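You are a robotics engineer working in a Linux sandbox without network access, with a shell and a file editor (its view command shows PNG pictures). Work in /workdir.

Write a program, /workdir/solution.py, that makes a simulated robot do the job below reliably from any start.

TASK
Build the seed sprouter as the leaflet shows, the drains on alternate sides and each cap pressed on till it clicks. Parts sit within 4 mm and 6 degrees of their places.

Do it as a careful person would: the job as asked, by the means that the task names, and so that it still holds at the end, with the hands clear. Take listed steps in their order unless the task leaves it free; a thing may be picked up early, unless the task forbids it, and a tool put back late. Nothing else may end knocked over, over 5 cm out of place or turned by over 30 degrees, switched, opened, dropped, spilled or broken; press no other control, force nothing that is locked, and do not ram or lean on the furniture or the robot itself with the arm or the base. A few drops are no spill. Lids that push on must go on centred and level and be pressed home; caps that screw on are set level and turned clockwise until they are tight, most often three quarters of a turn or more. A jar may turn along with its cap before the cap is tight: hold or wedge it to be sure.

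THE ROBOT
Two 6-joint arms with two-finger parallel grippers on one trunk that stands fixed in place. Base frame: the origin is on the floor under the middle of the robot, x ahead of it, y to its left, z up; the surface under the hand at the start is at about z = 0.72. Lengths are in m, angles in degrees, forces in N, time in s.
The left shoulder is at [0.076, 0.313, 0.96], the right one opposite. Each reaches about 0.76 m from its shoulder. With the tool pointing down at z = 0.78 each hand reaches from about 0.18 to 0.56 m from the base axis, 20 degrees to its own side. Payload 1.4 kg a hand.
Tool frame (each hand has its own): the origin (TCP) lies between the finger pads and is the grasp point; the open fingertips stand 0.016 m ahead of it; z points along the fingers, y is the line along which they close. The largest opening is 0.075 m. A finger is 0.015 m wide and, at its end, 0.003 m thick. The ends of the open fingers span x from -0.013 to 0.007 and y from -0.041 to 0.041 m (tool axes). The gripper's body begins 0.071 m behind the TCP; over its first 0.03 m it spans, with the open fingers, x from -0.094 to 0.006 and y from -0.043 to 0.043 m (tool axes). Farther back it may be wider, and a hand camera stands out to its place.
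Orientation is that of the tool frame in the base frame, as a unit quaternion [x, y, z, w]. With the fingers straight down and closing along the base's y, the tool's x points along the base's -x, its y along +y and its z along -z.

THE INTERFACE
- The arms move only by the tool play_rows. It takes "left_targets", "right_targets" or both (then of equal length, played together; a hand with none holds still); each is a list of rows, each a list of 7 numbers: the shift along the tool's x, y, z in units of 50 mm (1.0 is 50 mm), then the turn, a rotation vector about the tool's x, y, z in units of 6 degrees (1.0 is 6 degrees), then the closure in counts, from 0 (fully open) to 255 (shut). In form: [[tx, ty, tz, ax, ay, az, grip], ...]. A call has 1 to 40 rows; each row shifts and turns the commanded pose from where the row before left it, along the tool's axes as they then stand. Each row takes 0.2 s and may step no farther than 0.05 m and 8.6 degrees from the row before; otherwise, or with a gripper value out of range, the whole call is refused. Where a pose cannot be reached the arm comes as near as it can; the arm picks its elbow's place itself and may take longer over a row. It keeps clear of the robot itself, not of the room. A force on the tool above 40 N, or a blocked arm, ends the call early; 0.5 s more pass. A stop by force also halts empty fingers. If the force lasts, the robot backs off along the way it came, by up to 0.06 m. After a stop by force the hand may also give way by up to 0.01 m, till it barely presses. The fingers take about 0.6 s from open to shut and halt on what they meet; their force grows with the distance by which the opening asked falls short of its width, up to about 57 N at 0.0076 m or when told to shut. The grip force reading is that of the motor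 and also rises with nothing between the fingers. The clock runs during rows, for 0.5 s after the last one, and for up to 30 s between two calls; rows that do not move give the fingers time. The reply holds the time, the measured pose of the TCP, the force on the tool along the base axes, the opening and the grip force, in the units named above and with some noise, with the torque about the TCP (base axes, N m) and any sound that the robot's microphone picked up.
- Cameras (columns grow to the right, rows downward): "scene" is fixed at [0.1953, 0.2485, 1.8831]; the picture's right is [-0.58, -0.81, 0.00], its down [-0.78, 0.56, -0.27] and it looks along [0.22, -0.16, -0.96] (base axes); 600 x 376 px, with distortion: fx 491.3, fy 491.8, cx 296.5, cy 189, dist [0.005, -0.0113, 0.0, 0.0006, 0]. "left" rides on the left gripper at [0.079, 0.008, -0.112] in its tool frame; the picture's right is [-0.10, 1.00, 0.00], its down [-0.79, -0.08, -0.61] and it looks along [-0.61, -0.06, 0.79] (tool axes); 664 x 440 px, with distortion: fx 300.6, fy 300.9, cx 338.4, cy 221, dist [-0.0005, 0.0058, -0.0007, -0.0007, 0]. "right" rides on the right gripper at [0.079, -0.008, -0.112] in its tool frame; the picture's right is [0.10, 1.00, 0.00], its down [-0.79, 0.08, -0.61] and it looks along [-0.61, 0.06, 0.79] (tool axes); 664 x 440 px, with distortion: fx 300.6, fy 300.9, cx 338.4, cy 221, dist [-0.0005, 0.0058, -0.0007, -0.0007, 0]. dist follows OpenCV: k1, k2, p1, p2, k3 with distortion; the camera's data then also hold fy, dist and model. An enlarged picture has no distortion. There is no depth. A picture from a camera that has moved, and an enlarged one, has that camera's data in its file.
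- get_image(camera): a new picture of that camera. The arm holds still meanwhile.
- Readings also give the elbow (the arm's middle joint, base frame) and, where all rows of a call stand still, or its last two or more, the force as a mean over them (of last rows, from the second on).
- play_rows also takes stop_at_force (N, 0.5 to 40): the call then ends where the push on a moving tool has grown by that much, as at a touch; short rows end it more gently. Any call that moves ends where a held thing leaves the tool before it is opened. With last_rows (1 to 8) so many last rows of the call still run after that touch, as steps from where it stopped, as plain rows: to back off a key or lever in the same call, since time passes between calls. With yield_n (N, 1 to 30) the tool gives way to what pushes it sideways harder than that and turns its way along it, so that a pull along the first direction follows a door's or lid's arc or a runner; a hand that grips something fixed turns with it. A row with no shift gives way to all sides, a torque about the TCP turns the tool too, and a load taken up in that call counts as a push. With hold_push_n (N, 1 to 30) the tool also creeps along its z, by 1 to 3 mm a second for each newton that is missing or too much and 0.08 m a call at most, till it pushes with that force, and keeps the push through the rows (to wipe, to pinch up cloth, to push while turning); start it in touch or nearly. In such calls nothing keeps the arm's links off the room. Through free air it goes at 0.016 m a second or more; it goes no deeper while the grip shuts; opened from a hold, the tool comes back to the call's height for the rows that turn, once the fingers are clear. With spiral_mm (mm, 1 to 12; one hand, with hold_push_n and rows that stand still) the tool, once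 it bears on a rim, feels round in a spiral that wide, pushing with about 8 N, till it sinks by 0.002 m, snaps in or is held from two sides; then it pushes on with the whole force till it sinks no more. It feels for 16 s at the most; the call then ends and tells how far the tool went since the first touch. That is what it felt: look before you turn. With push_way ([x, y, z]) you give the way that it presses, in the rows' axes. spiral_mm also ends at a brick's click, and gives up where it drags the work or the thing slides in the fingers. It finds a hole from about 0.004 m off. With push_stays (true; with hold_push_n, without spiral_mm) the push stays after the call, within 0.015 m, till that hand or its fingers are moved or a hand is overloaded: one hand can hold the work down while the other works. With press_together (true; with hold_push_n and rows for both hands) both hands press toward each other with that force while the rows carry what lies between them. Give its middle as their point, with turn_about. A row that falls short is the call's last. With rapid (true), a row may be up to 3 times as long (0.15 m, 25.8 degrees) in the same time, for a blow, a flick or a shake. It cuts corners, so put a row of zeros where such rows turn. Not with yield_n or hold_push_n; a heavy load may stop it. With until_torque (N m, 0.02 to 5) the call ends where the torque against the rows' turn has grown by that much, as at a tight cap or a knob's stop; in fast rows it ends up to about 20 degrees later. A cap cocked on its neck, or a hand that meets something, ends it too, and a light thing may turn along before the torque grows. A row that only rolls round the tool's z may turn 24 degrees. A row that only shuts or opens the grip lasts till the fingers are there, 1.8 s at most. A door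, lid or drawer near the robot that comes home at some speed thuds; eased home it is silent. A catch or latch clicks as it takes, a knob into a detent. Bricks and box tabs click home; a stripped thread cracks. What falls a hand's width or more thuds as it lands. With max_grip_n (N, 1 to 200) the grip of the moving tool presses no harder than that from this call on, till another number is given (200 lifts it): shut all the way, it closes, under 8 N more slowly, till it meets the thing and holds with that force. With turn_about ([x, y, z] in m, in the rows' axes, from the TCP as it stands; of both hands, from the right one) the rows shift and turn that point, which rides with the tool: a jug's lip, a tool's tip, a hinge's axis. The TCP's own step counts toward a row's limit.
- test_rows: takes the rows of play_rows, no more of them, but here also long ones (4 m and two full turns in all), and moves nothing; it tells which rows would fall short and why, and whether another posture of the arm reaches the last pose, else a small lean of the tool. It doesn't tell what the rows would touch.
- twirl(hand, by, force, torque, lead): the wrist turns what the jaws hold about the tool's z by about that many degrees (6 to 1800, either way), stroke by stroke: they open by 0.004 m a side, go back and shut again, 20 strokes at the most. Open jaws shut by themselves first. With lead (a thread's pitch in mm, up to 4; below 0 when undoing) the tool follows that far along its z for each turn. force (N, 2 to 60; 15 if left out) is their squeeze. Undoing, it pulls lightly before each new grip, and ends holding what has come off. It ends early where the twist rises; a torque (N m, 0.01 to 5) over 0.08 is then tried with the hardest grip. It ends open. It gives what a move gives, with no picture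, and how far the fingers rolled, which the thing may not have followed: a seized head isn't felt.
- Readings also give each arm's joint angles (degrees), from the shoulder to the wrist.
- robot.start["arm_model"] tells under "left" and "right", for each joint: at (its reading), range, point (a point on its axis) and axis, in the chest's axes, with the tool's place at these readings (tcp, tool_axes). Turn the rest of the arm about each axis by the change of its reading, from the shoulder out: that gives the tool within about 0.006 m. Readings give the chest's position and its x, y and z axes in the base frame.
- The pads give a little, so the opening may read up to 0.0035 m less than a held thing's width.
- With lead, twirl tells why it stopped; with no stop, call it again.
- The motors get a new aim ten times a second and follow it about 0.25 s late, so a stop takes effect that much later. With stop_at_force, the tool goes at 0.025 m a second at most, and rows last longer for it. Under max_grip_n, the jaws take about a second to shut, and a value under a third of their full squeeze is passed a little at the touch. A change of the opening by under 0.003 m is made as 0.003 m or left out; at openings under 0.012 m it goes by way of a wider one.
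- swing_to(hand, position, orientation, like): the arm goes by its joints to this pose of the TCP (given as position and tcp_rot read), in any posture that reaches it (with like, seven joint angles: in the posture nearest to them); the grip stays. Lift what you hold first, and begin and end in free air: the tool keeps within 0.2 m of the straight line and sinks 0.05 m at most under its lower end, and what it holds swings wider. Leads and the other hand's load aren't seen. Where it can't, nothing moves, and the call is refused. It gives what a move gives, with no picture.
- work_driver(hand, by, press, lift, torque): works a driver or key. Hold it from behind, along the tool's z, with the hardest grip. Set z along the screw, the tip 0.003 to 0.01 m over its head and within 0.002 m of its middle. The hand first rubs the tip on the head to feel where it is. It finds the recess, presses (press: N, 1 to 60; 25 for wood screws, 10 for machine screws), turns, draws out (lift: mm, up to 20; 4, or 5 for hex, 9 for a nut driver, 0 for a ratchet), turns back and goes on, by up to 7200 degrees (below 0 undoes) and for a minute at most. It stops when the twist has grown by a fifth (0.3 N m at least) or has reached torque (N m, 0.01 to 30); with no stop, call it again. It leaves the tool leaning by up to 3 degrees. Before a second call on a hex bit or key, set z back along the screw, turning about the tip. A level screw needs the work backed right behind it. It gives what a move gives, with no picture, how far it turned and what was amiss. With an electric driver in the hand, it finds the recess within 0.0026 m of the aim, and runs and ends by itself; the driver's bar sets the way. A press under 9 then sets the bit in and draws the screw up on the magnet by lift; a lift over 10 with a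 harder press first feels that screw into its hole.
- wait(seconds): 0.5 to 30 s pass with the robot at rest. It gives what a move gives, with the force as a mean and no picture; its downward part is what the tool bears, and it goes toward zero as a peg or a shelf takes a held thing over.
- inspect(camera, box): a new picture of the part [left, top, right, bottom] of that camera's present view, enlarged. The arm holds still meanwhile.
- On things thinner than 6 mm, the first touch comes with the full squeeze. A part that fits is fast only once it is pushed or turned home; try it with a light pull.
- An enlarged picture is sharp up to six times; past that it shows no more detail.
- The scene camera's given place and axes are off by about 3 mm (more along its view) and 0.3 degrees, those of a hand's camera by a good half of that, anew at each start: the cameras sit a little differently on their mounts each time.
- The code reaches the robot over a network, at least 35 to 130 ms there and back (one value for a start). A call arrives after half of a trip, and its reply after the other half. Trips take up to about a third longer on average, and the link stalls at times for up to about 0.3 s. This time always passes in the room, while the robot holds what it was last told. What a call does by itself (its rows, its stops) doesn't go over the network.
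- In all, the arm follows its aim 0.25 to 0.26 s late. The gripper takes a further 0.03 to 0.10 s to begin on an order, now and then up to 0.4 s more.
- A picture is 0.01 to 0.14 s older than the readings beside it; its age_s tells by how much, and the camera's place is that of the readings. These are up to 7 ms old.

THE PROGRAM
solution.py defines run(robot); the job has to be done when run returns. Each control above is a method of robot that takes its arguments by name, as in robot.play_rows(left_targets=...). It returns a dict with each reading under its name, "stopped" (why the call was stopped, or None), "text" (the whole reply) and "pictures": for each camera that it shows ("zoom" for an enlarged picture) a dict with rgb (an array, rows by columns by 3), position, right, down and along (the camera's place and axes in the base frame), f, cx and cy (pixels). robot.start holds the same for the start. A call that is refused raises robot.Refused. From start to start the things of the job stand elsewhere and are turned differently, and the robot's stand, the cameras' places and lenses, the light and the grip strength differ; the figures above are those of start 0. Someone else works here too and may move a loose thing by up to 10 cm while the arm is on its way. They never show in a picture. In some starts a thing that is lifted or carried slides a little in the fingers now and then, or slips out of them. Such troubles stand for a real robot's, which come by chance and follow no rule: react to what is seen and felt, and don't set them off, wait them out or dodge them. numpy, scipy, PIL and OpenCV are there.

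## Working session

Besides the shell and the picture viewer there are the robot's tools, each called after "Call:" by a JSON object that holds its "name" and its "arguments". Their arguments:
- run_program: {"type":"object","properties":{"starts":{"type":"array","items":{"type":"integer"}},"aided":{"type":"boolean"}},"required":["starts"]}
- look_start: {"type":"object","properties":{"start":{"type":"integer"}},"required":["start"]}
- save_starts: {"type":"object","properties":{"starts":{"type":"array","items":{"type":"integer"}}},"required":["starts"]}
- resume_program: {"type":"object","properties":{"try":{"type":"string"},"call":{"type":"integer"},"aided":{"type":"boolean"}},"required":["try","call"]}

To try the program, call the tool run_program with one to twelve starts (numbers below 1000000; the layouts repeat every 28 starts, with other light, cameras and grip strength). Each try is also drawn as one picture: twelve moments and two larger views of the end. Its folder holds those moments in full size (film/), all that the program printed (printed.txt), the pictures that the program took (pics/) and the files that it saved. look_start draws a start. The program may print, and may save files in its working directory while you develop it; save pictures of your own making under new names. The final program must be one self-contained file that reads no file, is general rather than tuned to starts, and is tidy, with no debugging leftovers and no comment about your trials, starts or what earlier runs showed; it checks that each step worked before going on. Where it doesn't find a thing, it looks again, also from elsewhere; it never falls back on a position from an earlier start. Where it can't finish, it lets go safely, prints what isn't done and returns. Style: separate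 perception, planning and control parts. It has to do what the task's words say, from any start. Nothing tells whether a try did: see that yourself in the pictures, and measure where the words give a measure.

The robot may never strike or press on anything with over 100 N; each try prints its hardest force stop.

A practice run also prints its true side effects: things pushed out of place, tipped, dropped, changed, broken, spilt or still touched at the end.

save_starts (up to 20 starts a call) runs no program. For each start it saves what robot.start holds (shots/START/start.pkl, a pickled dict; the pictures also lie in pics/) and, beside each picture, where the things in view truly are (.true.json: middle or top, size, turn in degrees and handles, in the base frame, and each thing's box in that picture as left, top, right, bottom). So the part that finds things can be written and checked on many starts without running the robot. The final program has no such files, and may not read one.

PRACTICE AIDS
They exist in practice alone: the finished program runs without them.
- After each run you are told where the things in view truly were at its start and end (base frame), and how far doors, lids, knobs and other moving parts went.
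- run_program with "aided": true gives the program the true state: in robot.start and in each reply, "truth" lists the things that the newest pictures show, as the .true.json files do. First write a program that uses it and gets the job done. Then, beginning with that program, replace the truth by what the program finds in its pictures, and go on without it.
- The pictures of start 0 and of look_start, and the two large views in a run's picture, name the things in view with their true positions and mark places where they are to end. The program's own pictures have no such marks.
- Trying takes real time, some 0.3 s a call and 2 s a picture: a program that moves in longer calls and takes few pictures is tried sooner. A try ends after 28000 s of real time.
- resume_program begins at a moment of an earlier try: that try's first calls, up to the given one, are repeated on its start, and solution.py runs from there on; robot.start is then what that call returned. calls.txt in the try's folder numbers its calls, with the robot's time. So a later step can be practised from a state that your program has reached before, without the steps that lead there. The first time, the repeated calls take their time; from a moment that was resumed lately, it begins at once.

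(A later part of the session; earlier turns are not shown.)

View /workdir/tmp/a.png

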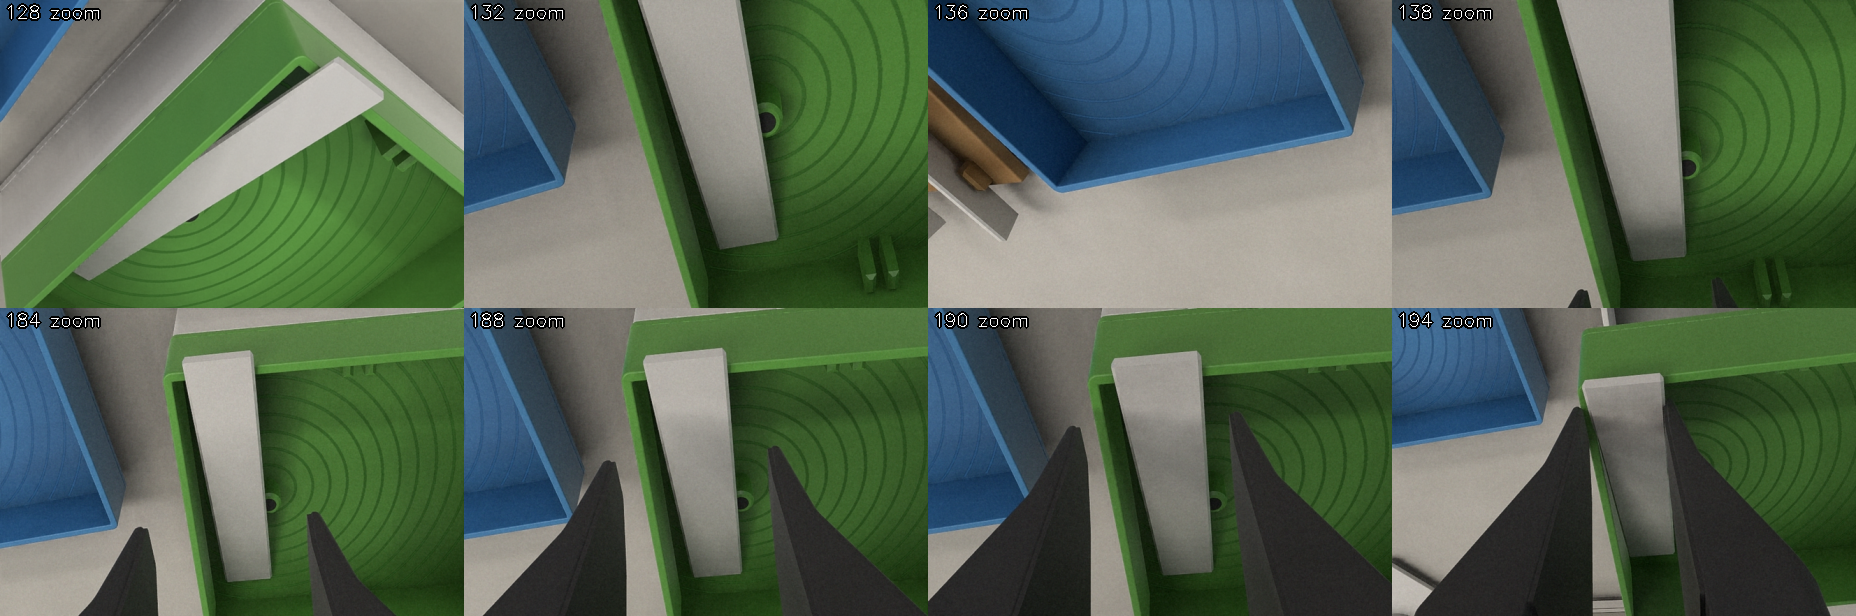

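```bash
cd /workdir && ls dev && wc -l dev/p*.py && cat build.sh
```

```text
a1.py
a2.py
a3.py
a4.py
a5.py
a6.py
base0.py
c1.py
c2.py
c3.py
c4.py
d1.py
d2.py
d3.py
d4.py
d5.py
d6.py
d7.py
d8.py
dbg.py
e1.py
e2.py
e3.py
e4.py
e5.py
e6.py
e7.py
fit0.py
fits.py
g1.py
g2.py
k1.py
k2.py
layouts.py
lib.py
p1_geometry.py
p2_fit.py
p3_find.py
p4_world.py
p5_plan.py
p6_motion.py
p7_job.py
pv.py
r1.py
s1.py
show.py
sub.py
t1.py
t2.py
t3.py
t4.py
t5.py
trace.py
w1.py
w2.py
x_drag.py
x_drop.py
x_rec.py
x_short.py
x_stiff.py
   503 dev/p1_geometry.py
   256 dev/p2_fit.py
   164 dev/p3_find.py
   452 dev/p4_world.py
   432 dev/p5_plan.py
   113 dev/p6_motion.py
   501 dev/p7_job.py
     6 dev/pv.py
  2427 total
#!/bin/bash
# build.sh [final|extra.py]
cd /workdir/dev
python3 - "$@" <<'P'
import glob,sys
s='\n\n\n'.join(open(f).read().strip('\n') for f in sorted(glob.glob('p[0-9]*_*.py')))+'\n'
if sys.argv[1:]!=['final']:
    for f in sys.argv[1:]: s+='\n\n'+open(f).read()
    s+=open('trace.py').read()
open('/workdir/solution.py','w').write(s); compile(s,'solution.py','exec'); print(len(s.split('\n')),'lines')
P
```

```bash
cd /workdir && cat dev/p7_job.py
```

```text
# Poses to look from: swing toward the arm's own side, distance from its axis, height and lean.
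VIEWPOINTS = {"left": ((-42, 0.25, 1.0, 3), (-12, 0.23, 1.01, 0), (22, 0.22, 1.01, 0), (14, 0.40, 1.0, 15), (-12, 0.42, 1.0, 15),
                       (-35, 0.42, 1.0, 15)),
              "right": ((-40, 0.25, 1.0, 3), (-28, 0.42, 1.0, 15), (0, 0.42, 1.0, 15), (-5, 0.23, 1.01, 0))}
PARKED = (10, 0.23, 0.99, 10)
KIT = [DISH, SEED_TRAY, SEED_TRAY, SEED_TRAY, WATER_TRAY, LID, holder_shape(HOLDER_SLOTS), VENT_CAP] + [SIPHON_CAP] * 4


def viewpoint(hand, swing, distance, z, lean):
    heading = ARMS[hand].side * swing * DEG
    return tool_pose(np.r_[ARMS[hand].base[:2] + distance * rot_z(heading)[:2, 0], z], heading, lean * DEG)


class Scout:
    """Moves the cameras about to find the kit's parts, and to find them again when they are gone."""

    def __init__(self, world, eyes, planner, motion):
        self.world, self.eyes, self.planner, self.motion = world, eyes, planner, motion
        self.missing, self.fallen = list(KIT), False
        self.last_loss = np.array([0.5, 0.0, TABLE])
        self.dice = np.random.default_rng(0)

    def park(self, hand):
        self.motion.travel(hand, viewpoint(hand, *PARKED))

    def scan(self, camera, wanted=None):
        for shape in self.eyes.scan(camera, wanted or self.missing, self.fallen):
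            self.missing.remove(shape)
        self.fallen &= bool(self.missing)
        self.planner.mark_ground()

    def scan_from(self, hand, view):
        try:
            self.park(other_hand(hand))
            self.motion.grip(hand, 0.0)
            self.motion.travel(hand, viewpoint(hand, *view))
        except Mishap as mishap:
            print(mishap)
        self.scan(hand)

    def survey(self):
        """Looks over the whole table. The dish, as the scene camera sees it, gives the hands' cameras a first bearing."""
        for hand in HANDS:
            self.motion.grip(hand, 0.0)
            self.park(hand)
        if DISH in self.missing:
            self.scan("scene", [DISH])
        for hand in HANDS:
            for view in VIEWPOINTS[hand]:
                self.scan_from(hand, view)
        self.park("right")
        for part in self.world.parts:
            if part.shape in (DISH, *TRAYS):
                self.eyes.look("scene", part)

    def search(self):
        """Looks for what is missing: from where the cameras are, from the viewpoints, and from near them."""
        def remoteness(choice):
            camera = self.world.lens[choice[0]].moved(viewpoint(choice[0], *choice[1]) @ self.world.mount(choice[0]))
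            return length(camera.project(self.last_loss) - camera.centre) + 1000 * length(camera.eye - self.last_loss)

        for camera in HANDS + ("scene",):
            if self.missing:
                self.scan(camera)
        choices = sorted(((hand, view) for hand in HANDS for view in VIEWPOINTS[hand] if not self.world.held(hand)), key=remoteness)
        for stray in (0, 1):
            for hand, view in choices:
                if self.missing:
                    self.scan_from(hand, view + stray * self.dice.uniform(-1, 1, 4) * (14, 0.04, 0.0, 6))
            if self.missing:
                self.fallen = True
                self.scan("scene")

    def forget(self, part):
        """Counts the part as missing. Unless it stood on the table and can't topple, it may now lie any way round."""
        self.last_loss = (self.world.frame(part)[:3, 3] + part.picked_at) / 2 if part.hand else part.frame[:3, 3]
        self.fallen |= bool(part.hand) or part.shape in CAPS or self.last_loss[2] > TABLE + 3 * MM or tilt_of(part.frame) > 2 * DEG
        self.world.parts.remove(part)
        self.missing.append(kind_of(part.shape))

    def find_stack(self, camera, top):
        """Looks for the stack, which is not where it was."""
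        if not any(self.eyes.follow(eye, top) for eye in (camera, "scene", other_hand(camera))) and not top.built:
            self.forget(top)

    def check_around(self, hand, place, without):
        """Makes sure that the loose parts near a place, where the hand is about to go down, are still where they were."""
        for part in self.world.loose():
            if part is not without and length((part.frame[:3, 3] - place)[:2]) < 0.17 + part.shape.size[1] / 2:
                looks = []
                for camera in (hand, "scene", other_hand(hand)):
                    if True not in looks and self.eyes.in_view(camera, part):
                        looks.append(self.eyes.look(camera, part, nudge(part), self.eyes.SURE))
                if False in looks and True not in looks:
                    self.forget(part)
                    raise Mishap(f"the {part.shape.name} has been moved")


class Handler:
    """Takes, drags, sets down and fits single parts, and checks each move in pictures."""

    def __init__(self, world, eyes, planner, motion, scout):
        self.world, self.eyes, self.planner, self.motion, self.scout = world, eyes, planner, motion, scout
        self.wary = True

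    def approach(self, part, hand, grasp, heights):
        """Comes down to the grasp by these heights, measuring the part at each."""
        def above(height):
            return shifted(self.world.frame(part) @ grasp, height * UP)

        self.motion.travel(hand, above(heights[0]))
        for height in heights:
            within, first = 1.5 * MM + 0.07 * height, height == heights[0]
            if height < 20 * MM and self.world.vagueness(hand, part) > 4 * MM:
                self.give_up(part, f"the {part.shape.name} cannot be made out")
            for _ in range(3):
                self.motion.settle(hand, above(height), within)
                there = self.eyes.look(hand, part, nudge(part), self.eyes.SURE if first else 0.5)
                if there is False:
                    self.give_up(part, f"the {part.shape.name} is not where it was")
                if size_of(step_between(self.world.tool(hand), above(height))) < within:
                    break
            if first and self.wary:
                self.scout.check_around(hand, above(0.0)[:3, 3], there and part)

    def give_up(self, part, reason):
        """Stops reaching for a part, which then has to be found anew unless the other hand has it."""
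        if not part.hand:
            self.scout.forget(part)
        raise Mishap(reason)

    def touch_down(self, part, hand, grasp, beyond):
        """Comes down to a grasp, and aims so far beyond it that the fingertips bear lightly on something."""
        self.approach(part, hand, grasp, (PICK_HEIGHTS[-1], 25 * MM, 6 * MM))
        self.motion.inch(hand, ((part.frame @ grasp - self.world.tool(hand))[2, 3] - beyond) * UP)

    def take(self, source, carry):
        """Takes the part that the source offers, from where it stands or from the other hand, and gives it."""
        world, motion, hand, grasps = self.world, self.motion, carry.hand, grasps_of(source.shape)
        part, giver = source.part, source.part.hand
        if not giver:
            self.scout.park(other_hand(hand))
        motion.grip(hand, grasps.approach)
        if source.shape is FLAT_DIVIDER:
            self.touch_down(part, hand, carry.grasp, 6.5 * MM)
        else:
            self.approach(part, hand, source.offset @ carry.grasp, PICK_HEIGHTS[::-1])
        motion.grip(hand, 0.0)
        if not self.holds(hand, source.shape):
            motion.grip(hand, grasps.approach)
            self.give_up(part, f"the fingers missed the {source.shape.name}")
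        if source.rest:
            part.shape, part = source.rest, world.add(source.shape, part.frame @ source.offset, spread(MM, DEG))
        else:
            part.shape, part.frame = source.shape, part.frame @ source.offset
        world.pinch(part, hand, carry.grasp)
        if source.shape is FLAT_DIVIDER:
            world.loosen(part, slide(part))
        if giver:
            motion.grip(giver, grasps_of(FLAT_DIVIDER).approach)
            motion.back_off(giver, 50 * MM)
        motion.lift(hand, PICK_HEIGHTS[-1])
        self.see_held(hand, part)
        return part

    def pass_over(self, part, seat):
        """Turns a divider that was picked up flat onto its edge, and takes it with the other hand. Tells whether there was a way."""
        meeting = self.planner.meeting(part, seat)
        if meeting:
            tool, source, carry = meeting
            self.scout.park(carry.hand)
            self.motion.travel(part.hand, tool)
            self.see_held(part.hand, part)
            self.take(source, carry)
        return bool(meeting)

    def drag(self, part, carry):
        """Draws the part over the table with the tips of the shut fingers."""
        motion, hand = self.motion, carry.hand
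        self.scout.park(other_hand(hand))
        motion.grip(hand, 0.0)
        self.touch_down(part, hand, carry.grasp, 3.5 * MM)
        start = self.world.read[hand]
        motion.push(hand, [start], 3.0)
        motion.push(hand, [shifted(start, share * (carry.seat.frame - part.frame)[:3, 3]) for share in np.linspace(0, 1.1, 6)], 3.0)
        motion.lift(hand, PICK_HEIGHTS[-1])
        self.scout.forget(part)

    def holds(self, hand, shape):
        opening = self.world.opening[hand]
        return opening > 0.8 * MM and abs(opening - grasps_of(shape).width) < 3.6 * MM

    def see_held(self, camera, part):
        """Measures a held part, which may have slid a little or far. Tells what a look tells."""
        self.feel_held(part)
        seen = self.eyes.look(camera, part, slide(part))
        return self.eyes.look(camera, part, slide(part, 2.5)) if seen is False else seen

    def feel_held(self, part):
        if not self.holds(part.hand, part.shape):
            raise Mishap(f"the {part.shape.name} slipped out")

    def miss(self, part, seat, height=0.0):
        """The step from this height over the seat to where the part is."""
        step = step_between(shifted(seat.frame, height * UP), self.world.frame(part))
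        step[5] *= bool(part.shape.period)
        return step

    def proud(self, part, seat):
        """How far the highest corner of the part stands over where it should be."""
        return (apply(self.world.frame(part), part.shape.corners) - apply(seat.frame, part.shape.corners))[:, 2].max()

    def bring(self, part, seat, height, within):
        self.motion.settle(part.hand, shifted(seat.frame, height * UP) @ inverse(part.frame), within)

    def lower(self, part, seat):
        """Lowers the part till something bears it. A cap goes in short steps, so that it presses little if it catches."""
        stride, give = (2.5 * MM, 2.8 * MM) if part.shape in CAPS else (5 * MM, 4 * MM)
        for _ in range(14):
            left = self.miss(part, seat)[2]
            if left < -5 * MM or self.motion.lag(part.hand) > (1.2 * MM if left < 2 * MM else give):
                break
            self.motion.inch(part.hand, -min(stride, max(left + 0.5 * MM, 2 * MM)) * UP)

    def plumb(self, hand, base, watcher):
        """By the cap that the hand holds, draws the layers within their play till the top one is over the dish."""
        dish = next(part for part in self.world.parts if part.shape is DISH)
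        for _ in range(6):
            self.world.loosen(base, on_table(base.shape, 1.5 * MM, 0.5 * DEG))
            if not self.eyes.look(watcher, base, nudge(base)):
                return
            offset = (dish.frame - base.frame)[:3, 3] * (1, 1, 0)
            if length(offset) < 1.2 * MM:
                return
            self.motion.inch(hand, offset * min(1.0, 3 * MM / length(offset)))

    def watch(self, part, base, watcher):
        """Measures the held part against its base, and makes sure that both are as expected."""
        self.feel_held(part)
        seen = there = None
        if part.shape not in (LID, *TRAYS) or watcher not in HANDS:
            there = self.eyes.look(part.hand, base, nudge(base))
        if part.shape not in CAPS:
            seen, there = self.eyes.compare(watcher, part, base)
        if there is False:
            self.check_base(base, watcher)
        if not seen and self.see_held(watcher, part) is False and watcher in HANDS and not self.see_held(part.hand, part):
            self.world.loosen(part, slide(part))
            raise Mishap(f"the {part.shape.name} is not seen in the fingers as expected")

    def check_base(self, base, watcher):
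        if self.eyes.look(watcher, base, nudge(base)) is False and watcher in HANDS:
            self.scout.find_stack(watcher, base)
            raise Mishap(f"the {base.shape.name} is not where it was")

    def press(self, hand):
        """Presses straight down, harder and harder, till a click is heard or the push is as hard as a cap can need."""
        line = self.world.read[hand]
        for force in np.arange(6.0, 35.0, 3.5):
            line = shifted(line, (self.world.read[hand] - line)[2, 3] * UP)
            if not self.motion.clicked and self.world.force[hand][2] < 31:
                self.motion.push(hand, [line], force)
        self.motion.push(hand, [line], 0.0)

    def let_go(self, part, seat):
        hand = part.hand
        self.world.hand_over(part, None)
        self.motion.grip(hand, grasps_of(part.shape).release)
        self.world.loosen(part, spread(MM, DEG))
        self.motion.lift(hand, seat.heights[-1])

    def carry_over(self, part, seat):
        """Carries the held part to where its way down to the seat begins."""
        self.scout.park(other_hand(part.hand))
        self.motion.travel(part.hand, shifted(seat.frame, seat.entry * UP) @ inverse(part.frame))
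        self.see_held(part.hand, part)

    def set_down(self, part, seat):
        hand = part.hand
        self.carry_over(part, seat)
        if self.wary:
            self.scout.check_around(hand, seat.frame[:3, 3], part)
        self.bring(part, seat, seat.gates[0], 1.5 * MM)
        self.lower(part, seat)
        self.let_go(part, seat)
        self.world.reset(part, levelled(part.frame, TABLE), nudge(part))
        if toppled(seat.frame) or self.eyes.look(hand, part) is False:
            self.scout.forget(part)

    def post_watcher(self, part, seat):
        """Sets the free hand where its camera sees the seat. Gives the camera that is to watch."""
        watcher = other_hand(part.hand)
        lookout = self.planner.lookout(watcher, part, seat)
        if lookout is None:
            self.scout.park(watcher)
            return "scene"
        self.motion.grip(watcher, 0.0)
        self.motion.travel(watcher, lookout)
        return watcher

    def align(self, part, seat, watcher, stops):
        """Leads the part down by these stops (height and leeway), measuring it against the base at each."""
        for height, within in stops:
            for _ in range(4):
                self.bring(part, seat, height, 0.7 * within)
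                self.watch(part, seat.base, watcher)
                miss = size_of(self.miss(part, seat, height), part.shape.size[1] / 2)
                if miss < within:
                    break
            if miss > within + MM:
                raise Mishap(f"the {part.shape.name} does not line up")

    def insert(self, part, seat, watcher):
        """Lowers the part into its seat. Where it catches, it is lifted and lined up anew."""
        stops = [(seat.entry, 5 * MM), (seat.gates[0] + 10 * MM, 2 * MM)]
        for _ in range(3):
            self.align(part, seat, watcher, stops + [(gate, 0.7 * MM) for gate in seat.gates])
            self.motion.clicked, stops = False, []
            self.lower(part, seat)
            if part.shape in CAPS:
                self.see_held(watcher, part)
            else:
                self.watch(part, seat.base, watcher)
            if self.proud(part, seat) < 4 * MM or self.motion.clicked:
                return
            self.motion.lift(part.hand, seat.gates[0])
            self.world.loosen(part, slide(part, 0.4))
            self.world.loosen(seat.base, on_table(seat.base.shape, 1.5 * MM, DEG))
            self.check_base(seat.base, watcher)
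        raise Mishap(f"the {part.shape.name} does not go in")

    def install(self, part, seat):
        """Fits the held part onto its seat, and checks that it sits there."""
        hand, base = part.hand, seat.base
        self.carry_over(part, seat)
        watcher = self.post_watcher(part, seat)
        self.check_base(base, watcher)
        self.insert(part, seat, watcher)
        if part.shape in CAPS:
            self.press(hand)
        fast = part.shape in CAPS and self.motion.clicked
        if fast and watcher in HANDS:
            self.plumb(hand, base, watcher)
        self.let_go(part, seat)
        self.eyes.look(watcher, base, nudge(base))
        if fast:
            self.world.reset(part, seat.frame, spread(0.5 * MM, 0.5 * DEG))
        else:
            self.check_seating(part, seat, (watcher, hand))

    def check_seating(self, part, seat, cameras):
        for slack in (spread(2 * MM, 2 * DEG), spread(7 * MM, 7 * DEG)):
            if any([self.eyes.look(camera, part, slack) for camera in cameras]):
                break
        else:
            self.scout.forget(part)
            raise Mishap(f"the {part.shape.name} is not on its seat")
        if part.shape in CAPS:
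            raise Mishap(f"the {part.shape.name} has not clicked")
        miss = self.miss(part, seat)
        if length(miss[:2]) > 2.8 * MM or self.proud(part, seat) > 3 * MM or length(miss[3:]) > 4.5 * DEG:
            raise Mishap(f"the {part.shape.name} does not sit right")


# The leaflet's steps: the part, and for a tray the side of its drain (degrees from straight ahead).
LEAFLET = [(SEED_TRAY, -90), (DIVIDER, None), (SIPHON_CAP, None), (SEED_TRAY, 90), (DIVIDER, None), (SIPHON_CAP, None),
           (SEED_TRAY, -90), (DIVIDER, None), (SIPHON_CAP, None), (WATER_TRAY, 90), (SIPHON_CAP, None),
           (LID, None), (VENT_CAP, None)]


class Job:
    """Works through the leaflet, with several attempts at each step."""

    ATTEMPTS, DRAGS = 14, 7

    def __init__(self, robot):
        self.world = World(robot.start)
        self.eyes, self.planner = Eyes(robot, self.world), Planner(self.world)
        self.motion = Motion(robot, self.world, self.planner)
        self.scout = Scout(self.world, self.eyes, self.planner, self.motion)
        self.handler = Handler(self.world, self.eyes, self.planner, self.motion, self.scout)
        self.stack, self.drags, self.shunted = [], 0, []

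    def load(self):
        return next((part for part in self.world.parts if part.hand), None)

    def top(self):
        """The part that the next one goes on."""
        if not self.stack and not self.world.loose(DISH):
            raise Mishap("the dish is not found")
        return (self.stack or self.world.loose(DISH))[-1]

    def clear_way(self, part):
        """Brings the part nearer, or turns it up, if it is out of reach or would be once the sprouter has grown."""
        later = [(TOWER, levelled(self.top().frame, TABLE))]
        if part.shape in (DISH, DIVIDER, *HOLDERS) or self.planner.within_reach(part.shape, part.frame, later):
            return
        if carry := self.planner.rescue(part, later):
            self.handler.set_down(self.handler.take(Source(part), carry), carry.seat)
        elif part.shape in DRAG_STANCES and self.drags < self.DRAGS and (carry := self.planner.drag(part, later)):
            self.drags += 1
            self.handler.drag(part, carry)
        if carry or self.make_room(part.frame[:3, 3], 0.14):
            self.scout.search()

    def make_room(self, place, radius):
        """Moves the nearest loose tray or lid away from a place where it may bar or hide a part. Tells whether it did."""
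        later = [(TOWER, levelled(self.top().frame, TABLE))]
        distances = {part: length((part.frame[:3, 3] - place)[:2]) for part in self.world.loose() if part.shape in (LID, *TRAYS)}
        for part in sorted(distances, key=distances.get):
            if 0 < distances[part] < radius and self.shunted.count(part.shape) < 2:
                self.shunted.append(part.shape)
                if carry := self.planner.rescue(part, later, [(part.shape, part.frame), (SIPHON_CAP, upright(*place[:2], TABLE))]):
                    self.handler.set_down(self.handler.take(Source(part), carry), carry.seat)
                    return True
        return False

    def attempt(self, shape, side):
        """Brings a step of the leaflet nearer to its end. Tells whether it is done."""
        self.scout.search()
        if not self.load():
            if self.scout.fallen and self.make_room(self.scout.last_loss, 0.2):
                self.scout.search()
            for part in self.world.loose():
                if part in self.world.parts and (self.planner.setbacks < 4 or kind_of(part.shape) is shape):
                    self.clear_way(part)
        part, goal = self.load(), seat_on(self.top(), shape, side)
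        if part:
            seat = None if self.planner.setbacks % 4 == 3 and part.shape is not DIVIDER else goal
        else:
            source, carry = self.planner.fetch(shape, goal)
            if not carry:
                for part in self.world.loose(shape):
                    self.make_room(part.frame[:3, 3], 0.18)
                raise Mishap(f"no {shape.name} is within reach")
            part, seat = self.handler.take(source, carry), carry.seat
        if seat and part.shape is FLAT_DIVIDER and shape is DIVIDER and self.handler.pass_over(part, goal):
            seat = goal
        seat = seat and part.shape is shape and self.planner.placing(part, [seat])
        if seat and seat.base:
            self.handler.install(part, seat)
            seat.base.built = part.built = True
            self.stack += [part] * (shape in (LID, *TRAYS))
            return True
        self.put_away(part, seat)
        return False

    def put_away(self, part, seat=None):
        """Sets the held part down on the table."""
        seat = seat or self.planner.resting(part)
        if not seat:
            raise Mishap(f"there is no free place for the {part.shape.name}")
        self.handler.set_down(part, seat)

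    def recover(self):
        """Notes what has left the fingers, and gets the hands clear."""
        for hand in HANDS:
            part = self.world.held(hand)
            if part and not self.handler.holds(hand, part.shape):
                self.scout.forget(part)
            if self.planner.clearance(hand) < 15 * MM:
                self.motion.lift(hand, 55 * MM)

    def persist(self, action, attempts):
        """Repeats an action, recovering from mishaps, till it tells that it is done. Tells whether it did."""
        troubled, setbacks = False, 0
        for _ in range(attempts):
            self.handler.wary = setbacks < attempts // 2
            self.planner.reconsider(setbacks)
            try:
                if troubled:
                    self.recover()
                troubled = False
                if action():
                    return True
            except Mishap as mishap:
                print(mishap)
                troubled, setbacks = True, setbacks + 1
        return False

    def finish(self):
        """Sets down what is still held, and takes both hands away."""
        if self.load():
            self.put_away(self.load())
        for hand in HANDS:
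            self.scout.park(hand)
        return True

    def run(self):
        self.persist(lambda: self.scout.survey() or True, 2)
        for index, (shape, side) in enumerate(LEAFLET):
            if not self.persist(lambda: self.attempt(shape, side), self.ATTEMPTS):
                print("Not done:", ", ".join(shape.name for shape, _ in LEAFLET[index:]))
                break
        else:
            print("The sprouter is built.")
        self.persist(lambda: self.recover() or self.finish(), 3)


def run(robot):
    Job(robot).run()
```

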